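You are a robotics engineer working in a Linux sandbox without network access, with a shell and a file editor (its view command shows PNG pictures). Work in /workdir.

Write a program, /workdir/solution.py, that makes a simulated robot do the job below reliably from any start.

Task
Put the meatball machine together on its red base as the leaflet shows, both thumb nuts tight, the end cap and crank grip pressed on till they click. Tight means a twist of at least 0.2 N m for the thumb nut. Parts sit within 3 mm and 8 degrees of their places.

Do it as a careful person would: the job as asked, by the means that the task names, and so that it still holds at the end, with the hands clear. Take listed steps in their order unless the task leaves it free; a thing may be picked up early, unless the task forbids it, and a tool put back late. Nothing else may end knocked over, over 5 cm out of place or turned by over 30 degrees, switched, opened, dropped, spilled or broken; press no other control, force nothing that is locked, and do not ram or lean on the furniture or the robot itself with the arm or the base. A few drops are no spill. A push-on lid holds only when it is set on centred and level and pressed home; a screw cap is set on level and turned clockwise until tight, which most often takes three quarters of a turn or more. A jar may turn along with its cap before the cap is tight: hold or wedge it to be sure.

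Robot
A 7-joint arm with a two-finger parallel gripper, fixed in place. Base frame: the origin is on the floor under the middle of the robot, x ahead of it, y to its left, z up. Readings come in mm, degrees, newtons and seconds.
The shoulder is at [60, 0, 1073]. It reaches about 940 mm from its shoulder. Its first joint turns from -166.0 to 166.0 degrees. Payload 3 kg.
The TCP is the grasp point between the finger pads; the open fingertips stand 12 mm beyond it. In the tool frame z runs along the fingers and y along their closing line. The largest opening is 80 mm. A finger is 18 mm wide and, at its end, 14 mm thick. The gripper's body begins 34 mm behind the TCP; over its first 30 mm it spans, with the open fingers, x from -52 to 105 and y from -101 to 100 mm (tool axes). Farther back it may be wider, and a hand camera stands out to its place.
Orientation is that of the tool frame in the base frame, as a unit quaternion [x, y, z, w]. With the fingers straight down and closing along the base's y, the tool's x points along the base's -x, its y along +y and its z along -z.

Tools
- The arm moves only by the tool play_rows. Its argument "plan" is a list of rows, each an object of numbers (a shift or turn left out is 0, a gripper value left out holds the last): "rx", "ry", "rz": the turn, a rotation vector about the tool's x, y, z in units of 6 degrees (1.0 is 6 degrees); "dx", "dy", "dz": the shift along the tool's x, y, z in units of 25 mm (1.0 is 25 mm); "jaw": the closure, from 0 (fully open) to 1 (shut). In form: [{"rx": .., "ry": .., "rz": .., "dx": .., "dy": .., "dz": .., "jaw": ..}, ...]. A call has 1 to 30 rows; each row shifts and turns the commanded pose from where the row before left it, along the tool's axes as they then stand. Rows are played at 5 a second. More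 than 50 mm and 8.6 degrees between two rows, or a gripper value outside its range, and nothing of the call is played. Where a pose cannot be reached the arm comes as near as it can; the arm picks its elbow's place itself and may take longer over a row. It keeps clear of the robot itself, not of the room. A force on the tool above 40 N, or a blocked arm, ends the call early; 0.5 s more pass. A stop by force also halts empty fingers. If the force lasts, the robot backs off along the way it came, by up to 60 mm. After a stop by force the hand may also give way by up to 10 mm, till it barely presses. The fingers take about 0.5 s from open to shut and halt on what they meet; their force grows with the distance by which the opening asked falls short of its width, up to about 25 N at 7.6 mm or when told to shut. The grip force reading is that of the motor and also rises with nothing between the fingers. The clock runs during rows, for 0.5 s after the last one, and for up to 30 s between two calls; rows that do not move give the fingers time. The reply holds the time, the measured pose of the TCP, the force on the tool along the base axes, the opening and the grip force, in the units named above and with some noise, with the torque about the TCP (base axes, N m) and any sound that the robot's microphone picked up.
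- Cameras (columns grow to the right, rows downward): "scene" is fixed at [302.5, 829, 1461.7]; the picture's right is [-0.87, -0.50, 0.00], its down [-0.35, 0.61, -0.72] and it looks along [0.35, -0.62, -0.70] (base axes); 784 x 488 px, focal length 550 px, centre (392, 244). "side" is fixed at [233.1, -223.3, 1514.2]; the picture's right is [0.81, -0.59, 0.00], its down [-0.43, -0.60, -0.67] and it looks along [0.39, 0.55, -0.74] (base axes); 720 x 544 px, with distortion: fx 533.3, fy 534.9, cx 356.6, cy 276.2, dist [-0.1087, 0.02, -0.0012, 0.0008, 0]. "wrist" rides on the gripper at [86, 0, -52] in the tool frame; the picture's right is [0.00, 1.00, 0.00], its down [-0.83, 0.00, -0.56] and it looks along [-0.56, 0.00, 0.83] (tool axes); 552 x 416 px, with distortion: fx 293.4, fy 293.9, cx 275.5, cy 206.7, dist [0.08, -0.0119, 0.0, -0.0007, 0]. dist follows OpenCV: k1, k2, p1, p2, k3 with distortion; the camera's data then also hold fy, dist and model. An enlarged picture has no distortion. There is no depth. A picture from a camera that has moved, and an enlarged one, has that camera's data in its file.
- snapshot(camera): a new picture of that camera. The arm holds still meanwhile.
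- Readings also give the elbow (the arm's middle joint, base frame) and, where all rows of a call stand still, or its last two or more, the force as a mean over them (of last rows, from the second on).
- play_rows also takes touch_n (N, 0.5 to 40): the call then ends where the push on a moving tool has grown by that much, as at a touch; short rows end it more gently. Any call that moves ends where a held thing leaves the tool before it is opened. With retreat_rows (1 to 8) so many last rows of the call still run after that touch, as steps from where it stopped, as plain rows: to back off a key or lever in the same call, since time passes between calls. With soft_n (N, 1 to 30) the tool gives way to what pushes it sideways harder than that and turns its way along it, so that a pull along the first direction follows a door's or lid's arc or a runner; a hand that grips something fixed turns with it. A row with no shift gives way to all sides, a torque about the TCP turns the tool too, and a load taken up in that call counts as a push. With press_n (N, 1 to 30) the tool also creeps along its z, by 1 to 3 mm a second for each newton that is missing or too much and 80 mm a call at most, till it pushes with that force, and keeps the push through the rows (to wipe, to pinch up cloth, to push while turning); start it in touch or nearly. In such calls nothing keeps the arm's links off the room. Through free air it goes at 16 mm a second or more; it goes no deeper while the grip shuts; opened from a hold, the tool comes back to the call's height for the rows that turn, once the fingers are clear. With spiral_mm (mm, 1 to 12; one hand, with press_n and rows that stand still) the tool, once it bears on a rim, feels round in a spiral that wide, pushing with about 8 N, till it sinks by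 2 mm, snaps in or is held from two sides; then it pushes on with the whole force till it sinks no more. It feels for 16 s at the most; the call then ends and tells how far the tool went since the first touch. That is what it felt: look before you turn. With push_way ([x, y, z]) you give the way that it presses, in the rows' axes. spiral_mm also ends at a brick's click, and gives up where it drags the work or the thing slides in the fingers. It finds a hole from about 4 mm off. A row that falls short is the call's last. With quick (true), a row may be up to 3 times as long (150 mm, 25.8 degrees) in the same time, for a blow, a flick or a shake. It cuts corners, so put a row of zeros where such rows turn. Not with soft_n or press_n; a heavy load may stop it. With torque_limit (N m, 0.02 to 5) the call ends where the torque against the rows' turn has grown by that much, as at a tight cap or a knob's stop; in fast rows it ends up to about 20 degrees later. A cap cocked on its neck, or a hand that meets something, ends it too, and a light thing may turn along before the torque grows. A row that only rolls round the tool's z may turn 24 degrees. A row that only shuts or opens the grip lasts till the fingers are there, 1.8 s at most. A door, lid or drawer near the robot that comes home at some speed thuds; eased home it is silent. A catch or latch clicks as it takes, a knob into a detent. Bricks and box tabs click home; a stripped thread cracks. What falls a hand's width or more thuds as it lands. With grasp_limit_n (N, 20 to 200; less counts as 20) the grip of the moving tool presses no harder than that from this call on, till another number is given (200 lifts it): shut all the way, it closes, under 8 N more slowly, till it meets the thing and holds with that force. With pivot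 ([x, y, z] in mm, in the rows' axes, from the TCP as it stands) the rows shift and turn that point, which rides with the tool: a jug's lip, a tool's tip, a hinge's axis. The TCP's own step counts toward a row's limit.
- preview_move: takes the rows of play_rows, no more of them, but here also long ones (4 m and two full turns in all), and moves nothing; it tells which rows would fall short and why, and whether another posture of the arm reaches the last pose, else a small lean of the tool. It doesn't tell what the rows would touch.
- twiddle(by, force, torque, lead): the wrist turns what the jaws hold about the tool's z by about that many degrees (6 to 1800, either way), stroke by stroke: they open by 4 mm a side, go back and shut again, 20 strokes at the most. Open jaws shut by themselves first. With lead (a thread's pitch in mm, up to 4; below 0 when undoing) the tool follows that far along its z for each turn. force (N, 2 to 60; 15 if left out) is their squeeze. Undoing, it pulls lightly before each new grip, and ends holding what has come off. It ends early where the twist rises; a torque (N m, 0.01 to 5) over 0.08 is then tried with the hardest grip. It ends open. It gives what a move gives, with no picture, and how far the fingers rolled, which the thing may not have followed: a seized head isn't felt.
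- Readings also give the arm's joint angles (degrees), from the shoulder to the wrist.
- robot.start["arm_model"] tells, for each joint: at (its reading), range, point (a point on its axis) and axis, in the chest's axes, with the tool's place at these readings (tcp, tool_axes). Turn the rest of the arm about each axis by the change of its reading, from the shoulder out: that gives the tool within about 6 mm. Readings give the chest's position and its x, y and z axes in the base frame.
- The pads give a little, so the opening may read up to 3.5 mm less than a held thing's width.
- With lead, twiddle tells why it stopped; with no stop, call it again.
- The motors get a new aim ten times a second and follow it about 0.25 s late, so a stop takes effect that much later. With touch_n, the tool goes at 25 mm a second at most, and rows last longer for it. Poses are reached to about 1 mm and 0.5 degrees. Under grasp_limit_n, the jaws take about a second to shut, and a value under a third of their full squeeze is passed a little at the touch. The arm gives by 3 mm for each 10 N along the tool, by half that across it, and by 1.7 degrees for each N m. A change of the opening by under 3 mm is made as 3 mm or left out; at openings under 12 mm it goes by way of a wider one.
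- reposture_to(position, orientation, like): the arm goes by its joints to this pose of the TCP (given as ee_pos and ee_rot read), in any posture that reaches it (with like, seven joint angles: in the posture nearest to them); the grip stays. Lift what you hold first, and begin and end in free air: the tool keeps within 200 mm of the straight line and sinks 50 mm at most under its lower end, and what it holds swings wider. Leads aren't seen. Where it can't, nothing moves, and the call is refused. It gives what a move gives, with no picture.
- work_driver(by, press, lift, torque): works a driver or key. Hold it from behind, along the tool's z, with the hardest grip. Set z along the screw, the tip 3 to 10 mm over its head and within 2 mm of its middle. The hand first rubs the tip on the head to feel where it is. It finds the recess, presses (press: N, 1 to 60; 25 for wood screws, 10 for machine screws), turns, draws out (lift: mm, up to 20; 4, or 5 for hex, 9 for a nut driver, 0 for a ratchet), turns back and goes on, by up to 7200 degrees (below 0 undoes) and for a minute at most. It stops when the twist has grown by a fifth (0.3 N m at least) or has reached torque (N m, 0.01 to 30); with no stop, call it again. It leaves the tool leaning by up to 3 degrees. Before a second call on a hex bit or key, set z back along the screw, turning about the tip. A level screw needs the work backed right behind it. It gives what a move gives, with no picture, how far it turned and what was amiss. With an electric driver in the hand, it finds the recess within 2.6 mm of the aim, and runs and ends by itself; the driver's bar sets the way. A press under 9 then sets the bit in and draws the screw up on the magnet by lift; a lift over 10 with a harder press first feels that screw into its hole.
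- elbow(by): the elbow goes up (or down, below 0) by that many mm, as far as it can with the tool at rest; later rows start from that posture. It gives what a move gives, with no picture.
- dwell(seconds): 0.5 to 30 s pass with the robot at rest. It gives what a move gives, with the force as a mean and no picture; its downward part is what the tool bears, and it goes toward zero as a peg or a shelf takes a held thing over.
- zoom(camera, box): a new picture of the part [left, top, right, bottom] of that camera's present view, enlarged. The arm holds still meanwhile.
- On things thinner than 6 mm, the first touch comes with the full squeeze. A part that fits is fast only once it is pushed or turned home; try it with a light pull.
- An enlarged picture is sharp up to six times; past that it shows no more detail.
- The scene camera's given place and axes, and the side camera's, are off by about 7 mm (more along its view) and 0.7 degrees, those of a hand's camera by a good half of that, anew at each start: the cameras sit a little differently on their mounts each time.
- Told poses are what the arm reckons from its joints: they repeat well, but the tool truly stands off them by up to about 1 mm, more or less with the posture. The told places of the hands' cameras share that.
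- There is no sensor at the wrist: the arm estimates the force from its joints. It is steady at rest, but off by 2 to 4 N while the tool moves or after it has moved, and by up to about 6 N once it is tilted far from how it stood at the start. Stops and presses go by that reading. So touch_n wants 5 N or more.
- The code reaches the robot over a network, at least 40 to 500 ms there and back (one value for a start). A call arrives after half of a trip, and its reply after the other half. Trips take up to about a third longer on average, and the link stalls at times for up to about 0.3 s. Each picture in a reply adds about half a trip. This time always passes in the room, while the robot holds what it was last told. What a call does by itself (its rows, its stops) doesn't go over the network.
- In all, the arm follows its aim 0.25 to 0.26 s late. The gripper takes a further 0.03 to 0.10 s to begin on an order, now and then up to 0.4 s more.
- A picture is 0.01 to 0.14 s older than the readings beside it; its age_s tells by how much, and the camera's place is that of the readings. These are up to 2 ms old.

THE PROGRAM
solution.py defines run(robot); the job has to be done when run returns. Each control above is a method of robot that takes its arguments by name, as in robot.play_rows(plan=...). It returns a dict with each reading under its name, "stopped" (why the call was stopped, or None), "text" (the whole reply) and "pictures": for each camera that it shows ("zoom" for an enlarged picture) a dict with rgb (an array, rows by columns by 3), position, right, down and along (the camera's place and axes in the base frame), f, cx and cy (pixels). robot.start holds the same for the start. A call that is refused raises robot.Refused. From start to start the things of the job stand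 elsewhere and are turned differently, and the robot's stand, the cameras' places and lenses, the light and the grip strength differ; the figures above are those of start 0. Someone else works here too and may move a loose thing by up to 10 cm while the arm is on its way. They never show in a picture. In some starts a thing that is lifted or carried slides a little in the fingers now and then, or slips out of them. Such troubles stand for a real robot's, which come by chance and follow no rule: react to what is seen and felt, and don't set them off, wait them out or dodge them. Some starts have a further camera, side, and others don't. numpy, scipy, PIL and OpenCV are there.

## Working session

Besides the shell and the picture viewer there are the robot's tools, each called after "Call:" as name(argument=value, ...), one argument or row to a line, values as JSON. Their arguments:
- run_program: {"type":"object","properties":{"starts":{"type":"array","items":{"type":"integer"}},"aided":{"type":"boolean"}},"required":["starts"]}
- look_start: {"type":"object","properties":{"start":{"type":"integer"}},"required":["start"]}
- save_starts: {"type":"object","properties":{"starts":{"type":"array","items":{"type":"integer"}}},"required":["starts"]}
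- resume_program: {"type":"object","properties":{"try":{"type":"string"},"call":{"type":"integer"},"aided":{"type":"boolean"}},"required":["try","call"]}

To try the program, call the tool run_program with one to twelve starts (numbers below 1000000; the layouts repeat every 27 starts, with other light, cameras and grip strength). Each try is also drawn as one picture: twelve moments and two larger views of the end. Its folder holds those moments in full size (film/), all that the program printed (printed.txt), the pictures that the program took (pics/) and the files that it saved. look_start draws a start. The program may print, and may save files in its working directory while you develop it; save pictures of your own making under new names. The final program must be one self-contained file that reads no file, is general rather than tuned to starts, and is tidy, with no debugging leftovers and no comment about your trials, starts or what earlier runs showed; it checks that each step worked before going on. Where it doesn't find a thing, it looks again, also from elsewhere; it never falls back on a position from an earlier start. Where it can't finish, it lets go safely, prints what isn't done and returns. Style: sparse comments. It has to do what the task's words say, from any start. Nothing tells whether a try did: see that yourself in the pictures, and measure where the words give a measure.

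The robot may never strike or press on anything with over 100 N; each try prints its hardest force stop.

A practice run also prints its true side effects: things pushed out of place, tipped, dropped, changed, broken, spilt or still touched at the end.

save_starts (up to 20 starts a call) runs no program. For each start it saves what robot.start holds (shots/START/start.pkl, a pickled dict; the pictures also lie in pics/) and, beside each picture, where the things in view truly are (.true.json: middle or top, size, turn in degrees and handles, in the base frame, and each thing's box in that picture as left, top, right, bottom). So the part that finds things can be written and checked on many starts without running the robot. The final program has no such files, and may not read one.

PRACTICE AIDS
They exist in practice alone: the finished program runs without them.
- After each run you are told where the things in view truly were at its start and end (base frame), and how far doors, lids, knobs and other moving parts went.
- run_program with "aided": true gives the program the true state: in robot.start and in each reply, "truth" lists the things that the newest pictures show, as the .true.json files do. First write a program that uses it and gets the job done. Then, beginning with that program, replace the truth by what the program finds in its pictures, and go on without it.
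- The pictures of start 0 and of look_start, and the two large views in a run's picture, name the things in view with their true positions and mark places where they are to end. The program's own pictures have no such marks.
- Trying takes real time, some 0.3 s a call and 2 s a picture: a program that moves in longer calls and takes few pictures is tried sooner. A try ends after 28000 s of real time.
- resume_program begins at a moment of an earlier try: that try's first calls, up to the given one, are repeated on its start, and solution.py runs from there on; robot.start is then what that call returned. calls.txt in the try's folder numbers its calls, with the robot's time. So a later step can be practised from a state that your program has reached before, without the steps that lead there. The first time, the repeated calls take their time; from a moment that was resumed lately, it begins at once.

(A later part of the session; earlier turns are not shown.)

View /tmp/m.png

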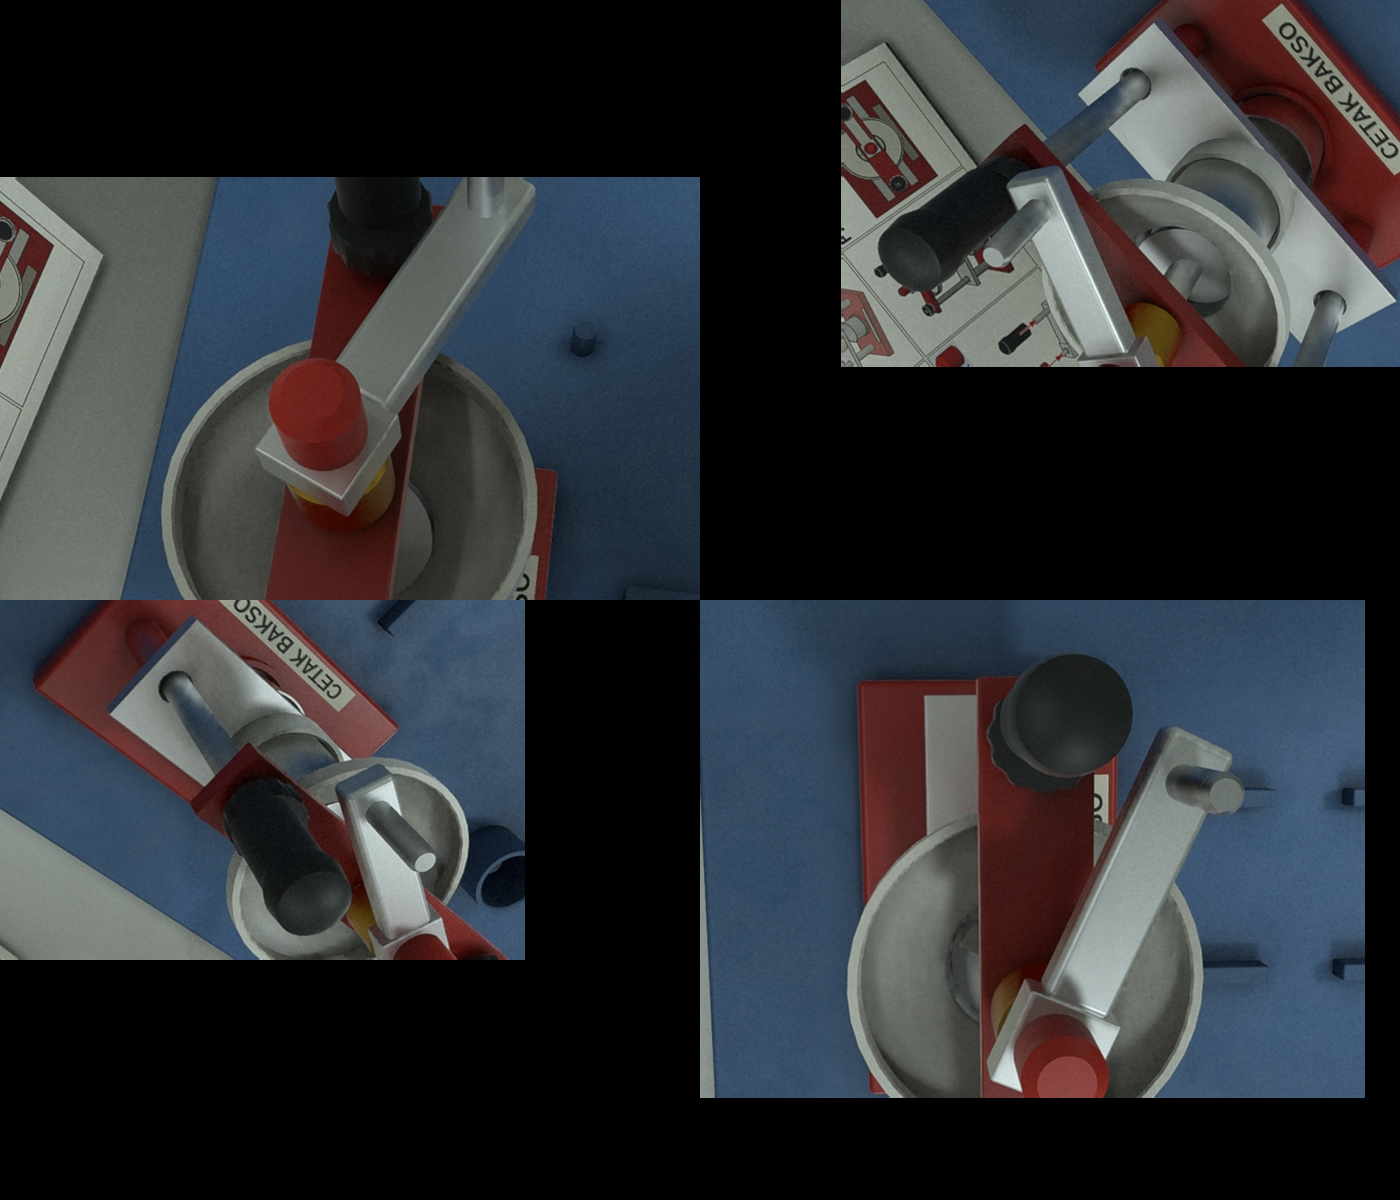

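```bash
cd /workdir; ls; ls dev; wc -l dev/p*.py; cat dev/p0_head.py dev/p1_solids.py dev/p2_parts.py
```

```text
__pycache__
dev
dev_bak1
pics
runs
shots
solution.py
start0
t1.py
t2.py
d_exp.py
d_leaf.py
d_log.py
d_survey.py
geo.py
lg.sh
lib.py
mk.sh
mont.py
ortho.py
p0_head.py
p1_solids.py
p2_parts.py
p3_view.py
p4a_base.py
p4b_fit.py
p4c_search.py
p5_kin.py
p6_world.py
p6b_plan.py
p7_arm.py
p8_job.py
shapes0.py
sub.py
t.py
t_cal.py
t_det.py
t_plan.py
t_true.py
xlib.py
    86 dev/p0_head.py
   195 dev/p1_solids.py
   136 dev/p2_parts.py
   107 dev/p3_view.py
    33 dev/p4a_base.py
    99 dev/p4b_fit.py
   204 dev/p4c_search.py
    99 dev/p5_kin.py
   162 dev/p6_world.py
   230 dev/p6b_plan.py
   242 dev/p7_arm.py
   529 dev/p8_job.py
  2122 total
"""Puts the meatball machine together. Lengths are in mm, angles in degrees, poses are 4x4 matrices."""
import collections
import contextlib
import copy
import functools
import itertools
import math

import cv2
import numpy as np
from scipy.spatial.transform import Rotation

EX, EY, EZ = np.eye(3)


def unit(v):
    v = np.asarray(v, float)
    return v / np.maximum(np.linalg.norm(v, axis=-1, keepdims=True), 1e-12)


def frame(rot=None, at=(0, 0, 0)):
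    pose = np.eye(4)
    if rot is not None:
        pose[:3, :3] = rot
    pose[:3, 3] = at
    return pose


def shift(x, y=None, z=None):
    return frame(at=x if y is None else (x, y, z))


def spin(vector):
    return frame(cv2.Rodrigues(np.asarray(vector, float))[0])


def turn(axis, degrees):
    return spin(unit(axis) * math.radians(degrees))


def inv(pose):
    return frame(pose[:3, :3].T, -pose[:3, :3].T @ pose[:3, 3])


def apply(pose, points):
    return np.asarray(points, float) @ pose[:3, :3].T + pose[:3, 3]


def rotvec(pose):
    return Rotation.from_matrix(pose[:3, :3]).as_rotvec()


def angle(a, b):
    return math.degrees(math.acos(np.clip(unit(a) @ unit(b), -1, 1)))


def swing(a, b):
    """The shortest turn that takes direction a to direction b."""
    axis = np.cross(a, b)
    if np.linalg.norm(axis) < 1e-9:
        axis = np.cross(a, EX if abs(a[0]) < 0.9 else EY)
    return turn(axis, angle(a, b))


def about(point, pose):
    return shift(point) @ pose @ shift(-np.asarray(point, float))


def blend(a, b, share):
    pose = a @ spin(rotvec(inv(a) @ b) * share)
    pose[:3, 3] = a[:3, 3] + (b[:3, 3] - a[:3, 3]) * share
    return pose


def gap(a, b):
    return np.linalg.norm(a[:3, 3] - b[:3, 3]), math.degrees(np.linalg.norm(rotvec(inv(a) @ b)))


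def heading(pose):
    return math.degrees(math.atan2(pose[1, 0], pose[0, 0]))


def wrap(degrees, period=360):
    return (degrees + period / 2) % period - period / 2


# ---------------------------------------------------------------- solids

def within(points, lo, hi):
    for axis in (2, 0, 1):
        column = points[:, axis]
        points = points[(column > lo[axis]) & (column < hi[axis])]
    return points


def segment_points(a, b, step):
    a, b = np.asarray(a, float), np.asarray(b, float)
    n = max(1, round(np.linalg.norm(b - a) / step))
    return a + ((np.arange(n) + 0.5) / n)[:, None] * (b - a), np.tile(unit(b - a), (n, 1))


class Lathe:
    """A solid of revolution about z. Its (r, z) outline runs outward along the bottom, then up."""
    CELL, RIM = 0.1, 4

    def __init__(self, outline, at=(0, 0), smooth=()):
        self.outline, self.at, self.smooth = np.array(outline, float), np.array([*at, 0.0]), smooth
        self.radius, self.top = self.outline.max(0)
        self.bottom = self.outline[:, 1].min()
        self.lo = self.at + (-self.radius, -self.radius, self.bottom)
        self.hi = self.at + (self.radius, self.radius, self.top)
        self.corner = np.array([-self.radius - self.RIM, self.bottom - self.RIM])
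        size = np.array([2 * self.radius, self.top - self.bottom]) + 2 * self.RIM
        mask = np.zeros((size[::-1] / self.CELL).astype(int) + 1, np.uint8)
        for side in (1, -1):
            cv2.fillPoly(mask, [np.round((self.outline * (side, 1) - self.corner) / self.CELL).astype(np.int32)], 1)
        self.table = self.CELL * (cv2.distanceTransform(1 - mask, cv2.DIST_L2, 5)
                                  - np.maximum(cv2.distanceTransform(mask, cv2.DIST_L2, 5) - 1, 0))

    def distance(self, p):
        r, z = np.hypot(p[..., 0] - self.at[0], p[..., 1] - self.at[1]), p[..., 2]
        rc = np.minimum(r, self.radius + self.RIM - self.CELL)
        zc = np.clip(z, self.bottom - self.RIM, self.top + self.RIM - self.CELL)
        near = self.table[((zc - self.corner[1]) / self.CELL + 0.5).astype(int),
                          ((rc - self.corner[0]) / self.CELL + 0.5).astype(int)]
        return near + np.hypot(r - rc, z - zc)

    def creases(self, step):
        for i, (r, z) in enumerate(self.outline):
            if r > 0 and i not in self.smooth:
                a = np.linspace(0, 2 * np.pi, max(8, round(2 * np.pi * r / step)), endpoint=False)
                yield (self.at + np.c_[r * np.cos(a), r * np.sin(a), np.full(len(a), z)],
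                       np.c_[-np.sin(a), np.cos(a), 0 * a])

    def limbs(self, eye, step):
        x, y, height = eye - self.at
        for (r0, z0), (r1, z1) in zip(self.outline, np.roll(self.outline, -1, 0)):
            if z1 - z0 < max(0.5, step / 2):
                continue
            cosine = (r0 + (r0 - r1) / (z1 - z0) * (z0 - height)) / max(math.hypot(x, y), 1e-6)
            if abs(cosine) < 0.98:
                for side in (1, -1):
                    a = math.atan2(y, x) + side * math.acos(cosine)
                    c, s = math.cos(a), math.sin(a)
                    yield segment_points(self.at + (r0 * c, r0 * s, z0), self.at + (r1 * c, r1 * s, z1), step)


class Block:
    def __init__(self, lo, hi):
        self.lo, self.hi = np.array(lo, float), np.array(hi, float)

    def distance(self, p):
        d = np.abs(p - (self.lo + self.hi) / 2) - (self.hi - self.lo) / 2
        x, y, z = d[..., 0], d[..., 1], d[..., 2]
        outside = np.sqrt(np.maximum(x, 0) ** 2 + np.maximum(y, 0) ** 2 + np.maximum(z, 0) ** 2)
        return outside + np.minimum(np.maximum(np.maximum(x, y), z), 0)

    def creases(self, step):
        for axis in range(3):
            for picks in ((0, 0), (0, 1), (1, 0), (1, 1)):
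                a = np.where(np.insert(picks, axis, 0), self.hi, self.lo)
                yield segment_points(a, np.where(np.insert(picks, axis, 1), self.hi, self.lo), step)

    def limbs(self, eye, step):
        return ()


class Flight:
    """The right-handed blade of an auger."""

    def __init__(self, radius, start, pitch, turns, thickness, phase):
        self.radius, self.start, self.pitch, self.turns = radius, start, pitch, turns
        self.half, self.phase = thickness / 2, math.radians(phase)
        self.lo = np.array([-radius, -radius, start - self.half])
        self.hi = np.array([radius, radius, start + pitch * turns + self.half])

    def distance(self, p):
        share = (np.arctan2(p[..., 1], p[..., 0]) - self.phase) / (2 * np.pi) % 1
        lap = np.clip(np.round((p[..., 2] - self.start) / self.pitch - share), 0, np.floor(self.turns - share))
        off = np.abs(p[..., 2] - self.start - (lap + share) * self.pitch) - self.half
        out = np.hypot(p[..., 0], p[..., 1]) - self.radius
        return np.hypot(np.maximum(off, 0), np.maximum(out, 0)) + np.minimum(np.maximum(off, out), 0)

    def creases(self, step):
        t = np.linspace(1e-3, self.turns - 1e-3, round(2 * np.pi * self.radius * self.turns / step))
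        a = 2 * np.pi * t + self.phase
        along = unit(np.c_[-np.sin(a), np.cos(a), np.full(len(t), self.pitch / (2 * np.pi * self.radius))])
        for side in (self.half, -self.half):
            rim = np.c_[self.radius * np.cos(a), self.radius * np.sin(a), self.start + t * self.pitch + side]
            yield rim, along
            for end in rim[[0, -1]]:
                yield segment_points(end * (0, 0, 1), end, step)

    def limbs(self, eye, step):
        return ()


class Shape:
    def __init__(self, solids, holes=()):
        self.solids, self.holes = solids, holes
        self.lo = np.min([s.lo for s in solids], 0)
        self.hi = np.max([s.hi for s in solids], 0)
        self.middle = (self.lo + self.hi) / 2
        self.reach = np.linalg.norm(self.hi - self.lo) / 2
        self.cache = {}

    def distance(self, p):
        d = self.solids[0].distance(p)
        for solid in self.solids[1:]:
            d = np.minimum(d, solid.distance(p))
        for hole in self.holes:
            d = np.maximum(d, -hole.distance(p))
        return d

    def nearest(self, points, cap):
        """The least distance of some points from the solids, up to a cap."""
        points = within(points, self.lo - cap, self.hi + cap)
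        if self.holes or not len(points):
            return self.distance(points).min(initial=cap)
        for solid in self.solids:
            near = within(points, solid.lo - cap, solid.hi + cap)
            if len(near):
                cap = min(cap, solid.distance(near).min())
        return cap

    def normals(self, points):
        return unit(np.stack([self.distance(points + e) - self.distance(points - e) for e in 0.3 * np.eye(3)], -1))

    def skin(self, step=3.0):
        """Points all over the surface."""
        if ('skin', step) not in self.cache:
            grids = [np.stack(np.meshgrid(*(np.linspace(a - 0.4, b + 0.4, int((b - a) / step) + 2)
                                            for a, b in zip(s.lo, s.hi))), -1).reshape(-1, 3) for s in self.solids]
            points = np.concatenate([g[np.abs(s.distance(g)) < 0.6 * step] for g, s in zip(grids, self.solids)])
            points -= self.normals(points) * self.distance(points)[:, None]
            self.cache['skin', step] = points[np.abs(self.distance(points)) < 0.3]
        return self.cache['skin', step]

    def on_skin(self, pieces):
        pieces = list(pieces) or [(np.zeros((0, 3)), np.zeros((0, 3)))]
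        points, tangents = (np.concatenate(c) for c in zip(*pieces))
        keep = np.abs(self.distance(points)) < 0.25
        return points[keep], tangents[keep]

    def edges(self, eye, step):
        """Points on the creases and on the limbs seen from the eye, with their tangents."""
        if step not in self.cache:
            self.cache[step] = self.on_skin(c for s in (*self.solids, *self.holes) for c in s.creases(step))
        limbs = self.on_skin(c for s in self.solids for c in s.limbs(eye, step))
        return (np.concatenate(c) for c in zip(self.cache[step], limbs))

    def sketch(self, way, count=64):
        """A fixed number of the edge points, and their tangents, that show from about this direction."""
        key = tuple(np.round(way * 5).astype(int))
        if key not in self.cache:
            eye = self.middle + 500 * unit(key)
            points, tangents = self.edges(eye, 1.0)
            keep = np.flatnonzero(np.abs(tangents @ unit(key)) < 0.95)[::max(1, len(points) // 500)]
            keep = keep[~self.hides(points[keep], eye)]
            self.cache[key] = np.array([points, tangents])[:, keep[np.linspace(0, len(keep) - 1, count).astype(int)]]
        return self.cache[key]

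    def hides(self, points, eye):
        """Which points have this shape between them and the eye."""
        rays = unit(eye - points)
        with np.errstate(divide='ignore', invalid='ignore'):
            ends = (np.array([self.lo, self.hi])[:, None] - points) / rays
        t = np.maximum(np.nanmax(ends.min(0), 1), 0.3)
        last = np.minimum(np.nanmin(ends.max(0), 1), np.linalg.norm(eye - points, axis=1))
        hidden = np.zeros(len(points), bool)
        live = np.flatnonzero(t < last)
        for i in range(60):
            if not len(live):
                break
            d = self.distance(points[live] + rays[live] * t[live, None])
            hidden[live] = d < -0.12
            t[live] += np.maximum(d, 0.5 + 0.08 * i)
            live = live[(d >= -0.12) & (t[live] < last[live])]
        return hidden


# ---------------------------------------------------------------- the kit
# The base's frame: origin under its middle, x toward the right post, y away from the label.

POST, PIN = 66, 65
BOARD_HEIGHT = 750
DOWN = frame(np.diag([-1.0, 1, -1]))


def rod(radius, bottom, top, at=(0, 0)):
    return Lathe([(0, bottom), (radius, bottom), (radius, top), (0, top)], at)


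def tube(inner, outer, bottom, top, at=(0, 0)):
    return Lathe([(inner, bottom), (outer, bottom), (outer, top), (inner, top)], at)


def plate(half_width, middle, end):
    def hole(radius, x):
        r = radius + 1
        return Lathe([(0, -1), (r, -1), (r, 0), (radius, 1), (radius, 7), (r, 8), (r, 9), (0, 9)], (x, 0))
    return Shape([Block((-80, -half_width, 0), (80, half_width, 8))], [hole(middle, 0), hole(end, POST), hole(end, -POST)])


BASE = Shape([Block((-90, -55, 0), (90, 55, 13.5)),
              Lathe([(27, 13), (31.5, 13), (31.5, 16.5), (28.5, 16.5), (27, 15)]),
              *(Lathe([(0, 13), (9, 13), (9, 71.6), (6, 71.6), (6, 167), (5, 168), (3, 168), (3, 187.5), (2, 189), (0, 189)],
                      (x, 0)) for x in (POST, -POST))])
BOARD = Shape([Block((-360, -195, -10), (360, 125, 0))])
RED_DRAWINGS = np.array([(-161, 197), (-83, 198), (2, 197), (82, 153), (-79, 107), (82, 108), (162, 112), (31, 85), (82, 69),
                         (162, 48), (82, 23), (-160, 18), (-89, 15), (-18, 12)])
HOLDERS = Shape([tube(20.5, 24.5, 0, 18, (-230, -145)), tube(20.5, 24.5, 0, 30, (-230, -35)), rod(15, 0, 8, (-310, -145)),
                 rod(5, 0, 10, (160, -60)), Block((166, 15, 0), (174, 55, 8)), Block((216, 15, 0), (224, 55, 8)),
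                 *(Block((x - 4, y - w, 0), (x + 4, y + w, 12)) for x in (-45, 45) for y, w in ((-107, 27), (-173, 14)))])

SHAPES = {
    'catch cup': Shape([Lathe([(0, 0), (24.8, 0), (28, 34), (26.9, 34), (23.9, 2), (0, 2)])]),
    'carrier plate': plate(27, 20.6, 6.45),
    'nozzle': Shape([Lathe([(9.4, 0), (12.6, 0), (20, 10.5), (20, 16), (28, 16), (28, 32), (25.9, 32), (24.5, 30.5),
                            (24.5, 20.4), (16.9, 20.4), (16.9, 16)])]),
    'die plate': Shape([tube(18.5, 23.9, 0, 4), Lathe([(3.6, 0), (8, 0), (8, 18), (5, 18), (3.6, 16.6)]),
                        *(Block(lo, hi) for a, b in ((7, 20), (-20, -7))
                          for lo, hi in (((a, -3, 0), (b, 3, 3.9)), ((-3, a, 0), (3, b, 3.9))))]),
    'barrel': Shape([Lathe([(21.4, 0), (23, 0), (23.9, 1.7), (23.9, 50.3), (23, 52), (21.4, 52), (20.6, 51), (20.6, 1)])]),
    'feed spindle': Shape([Lathe([(0, 0), (1.4, 0), (3, 4), (3, 9.2), (6, 9.2), (6, 99), (2.9, 99), (2.9, 119), (2.1, 120),
                                  (0, 120)]), Block((-3.9, -3.9, 99), (3.9, 3.9, 109)), Flight(19.6, 12.7, 17, 2.25, 3.2, 0)]),
    'hopper': Shape([Lathe([(25.4, 0), (27.5, 0), (27.5, 11), (47, 24), (47, 31), (43.9, 31), (43.9, 24.7), (20.6, 10.4),
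                            (20.6, 8.5), (24.6, 8.5), (24.6, 1)])]),
    'bridge bar': plate(14, 9, 3.45),
    'bearing bush': Shape([Lathe([(6.4, 0), (8.7, 0), (8.7, 7), (12, 7), (12, 24), (7, 24), (6.4, 23.2)])]),
    'thumb nut': Shape([Lathe([(3.2, 0), (8, 0), (8, 4), (12.3, 4), (12.3, 14), (3.2, 14)])]),
    'crank': Shape([Block((-10.8, -10.8, 0), (10.8, 10.8, 10)), Block((10, -7.6, 0.1), (73.6, 7.6, 8.3)),
                    Lathe([(0, 8), (3.9, 8), (3.9, 33), (3, 34.2), (0, 34.2)], (PIN, 0))],
                   [Block((-4.7, -4.7, -0.2), (4.7, 4.7, 10.2))]),
    'end cap': Shape([Lathe([(4.3, 0), (9, 0), (9, 13), (6, 16), (0, 16), (0, 11), (3, 11), (3, 1.3)])]),
    'crank grip': Shape([Lathe([(5.4, 0), (10, 0), (10, 26), (11.4, 32), (10.5, 39), (6.1, 42), (0, 42), (0, 25), (4, 25),
                                (4, 1.4)], smooth=(2, 3))]),
}
SQUARE = Shape([rod(2.9, 99, 119), Block((-3.9, -3.9, 99), (3.9, 3.9, 109))])
ROUND = ('catch cup', 'nozzle', 'barrel', 'hopper', 'bearing bush', 'thumb nut', 'end cap', 'crank grip')
FLAT = ('crank', 'carrier plate', 'bridge bar')
REVERSIBLE = ('barrel', 'carrier plate', 'bridge bar')
# Where the board has a holder for a part.
HOMES = {'carrier plate': (0, -107, 11.5), 'bridge bar': (0, -173, 11.5), 'feed spindle': (-230, -35, 0)}
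COLOURS = {'die plate': 'brass', 'bearing bush': 'brass', 'end cap': 'red', 'bridge bar': 'red',
           'thumb nut': 'black', 'crank grip': 'black'}
# Tilts, and rolls about the part's own axis, in which it is looked for: the usual ones, then the others.
RESTS = {
    'hopper': (((0, 8), (0,)), ((16, 24, 32, 150, 160, 170, 180), (0,))),
    'die plate': (((0, 14), (0, 30, 60)), ((28, 42, 90, 140, 155, 170), (0, 30, 60))),
    'nozzle': (((0, 12), (0,)), ((24, 36, 48, 60, 75, 90, 110, 165, 180), (0,))),
    'barrel': (((0, 12), (0,)), ((24, 78, 90, 102), (0,))),
    'catch cup': (((0, 12), (0,)), ((24, 36, 72, 84, 96, 165, 180), (0,))),
    'bearing bush': (((0,), (0,)), ((25, 70, 90, 110, 155, 180), (0,))),
    'thumb nut': (((0,), (0,)), ((25, 60, 90, 155, 180), (0,))),
    'end cap': (((0, 90), (0,)), ((25, 60, 120, 155, 180), (0,))),
    'crank grip': (((0, 86), (0,)), ((20, 68, 104, 180), (0,))),
    'crank': (((0,), (0,)), ((-20, -10, 0, 10, 20), (0, 90, 180, 270))),
    'feed spindle': (((0, 100), (0, 90, 180, 270)), ((15, 80, 90, 110), (0, 90, 180, 270))),
    'carrier plate': (((0,), (0,)), ((0, 10), (-20, 0, 20, 90))),
    'bridge bar': (((0,), (0,)), ((0, 10), (-20, 0, 20, 90))),
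}
# Tilts in which a part can be laid aside, where there is another than upright.
STANCES = {'catch cup': (0, 85), 'nozzle': (0, 67), 'barrel': (0, 90), 'feed spindle': (101,), 'bearing bush': (0, 90),
           'thumb nut': (0, 90), 'end cap': (0, 90), 'crank grip': (0, 87)}

# Where the pads can bear on a part: its width there, and the strip's range in x and z, in a frame whose y crosses it.
Strip = collections.namedtuple('Strip', 'width x z cost at tilts', defaults=(0, np.eye(4), range(-170, 181, 10)))


def endwise(length, radius):
    return Strip(length, (0, 0), (-radius, radius), 4, shift(0, 0, length / 2) @ turn(EX, 90), (0,))


STRIPS = {
    'catch cup': [Strip(55.5, (0, 0), (18, 34)), Strip(4, (0, 0), (20, 34), 3, shift(0, 26.3, 0)), endwise(34, 24)],
    'carrier plate': [Strip(8.5, (0, 0), (0, 8), 0, shift(0, 22.75, 0), range(-40, 41, 10)),
                      Strip(54, (-60, 60), (0, 8), 0, tilts=range(-40, 41, 10))],
    'nozzle': [Strip(56, (0, 0), (16, 32)), Strip(5.4, (0, 0), (21, 32), 3, shift(0, 25.3, 0))],
    'die plate': [Strip(16, (0, 0), (5, 18)), Strip(47.8, (0, 0), (0, 4))],
    'barrel': [Strip(47.8, (0, 0), (10, 51)), Strip(5.6, (0, 0), (36, 51), 3, shift(0, 21.1, 0)), endwise(52, 23)],
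    'feed spindle': [Strip(12, (0, 0), (56, 99)), Strip(6, (0, 0), (111, 119), 3), Strip(39.2, (0, 0), (20, 42), 5),
                     *(Strip(width, (0, 0), (-3, 3), 7, shift(0, 0, 32) @ turn(EX, skew))
                       for width, skew in ((47, 22), (47, -22), (51, 45), (51, -45)))],
    'hopper': [Strip(4, (0, 0), (24.5, 31), 0, shift(0, 45, 0))],
    'bridge bar': [Strip(28, (-60, 60), (0, 8), tilts=range(-40, 41, 10))],
    'bearing bush': [Strip(24, (0, 0), (7, 24)), endwise(24, 8)],
    'thumb nut': [Strip(24.6, (0, 0), (4, 14)), endwise(14, 8)],
    'crank': [*(Strip(width, x, z, 0, turn(EZ, yaw), range(-60, 61, 10))
                for yaw, sign in ((0, 1), (180, -1))
                for width, x, z in ((15, sorted((20 * sign, 50 * sign)), (0, 8)), (21.6, (-7, 8), (0, 10)))),
              *(Strip(7.8, (0, 0), (16, 33), 4, shift(PIN, 0, 0) @ turn(EZ, yaw), range(-100, 101, 20)) for yaw in range(0, 360, 45))],
    'end cap': [Strip(18, (0, 0), (0, 13)), endwise(16, 6)],
    'crank grip': [Strip(20, (0, 0), (2, 26)), Strip(22.4, (0, 0), (29, 39)), endwise(42, 6)],
}
BALANCE = {'feed spindle': (0, 0, 48), 'crank': (28, 0, 6)}

# The leaflet's steps: each part's seat on the base, the heights at which it begins to fit onto other parts,
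# and how far above its seat it stands before it is screwed or pressed home.
Step = collections.namedtuple('Step', 'seat gates proud', defaults=(0,))
STEPS = {
    'catch cup': Step((0, 0, 15.4), {'base': 17}),
    'carrier plate': Step((0, 0, 71.6), {'base': 189}),
    'nozzle': Step((0, 0, 63.7), {'carrier plate': 79.6}),
    'die plate': Step((0, 0, 84), {'nozzle': 95.6}),
    'barrel': Step((0, 0, 88.3), {'nozzle': 95.6}),
    'feed spindle': Step((0, 0, 93.3), {'barrel': 135}),
    'hopper': Step((0, 0, 131.8), {'barrel': 140}),
    'bridge bar': Step((0, 0, 167.3), {'feed spindle': 206, 'base': 189}),
    'bearing bush': Step((0, 0, 169), {'feed spindle': 213.3, 'bridge bar': 175.3}),
    'thumb nut 1': Step((POST, 0, 175.7), {'base': 189}, 6.2),
    'thumb nut 2': Step((-POST, 0, 175.7), {'base': 189}, 6.2),
    'crank': Step((0, 0, 193.3), {'feed spindle': 213.3}),
    'end cap': Step((0, 0, 203.3), {'feed spindle': 213.3}, 5),
    'crank grip': Step((PIN, 0, 202), {'crank': 227.5}, 5),
}
```

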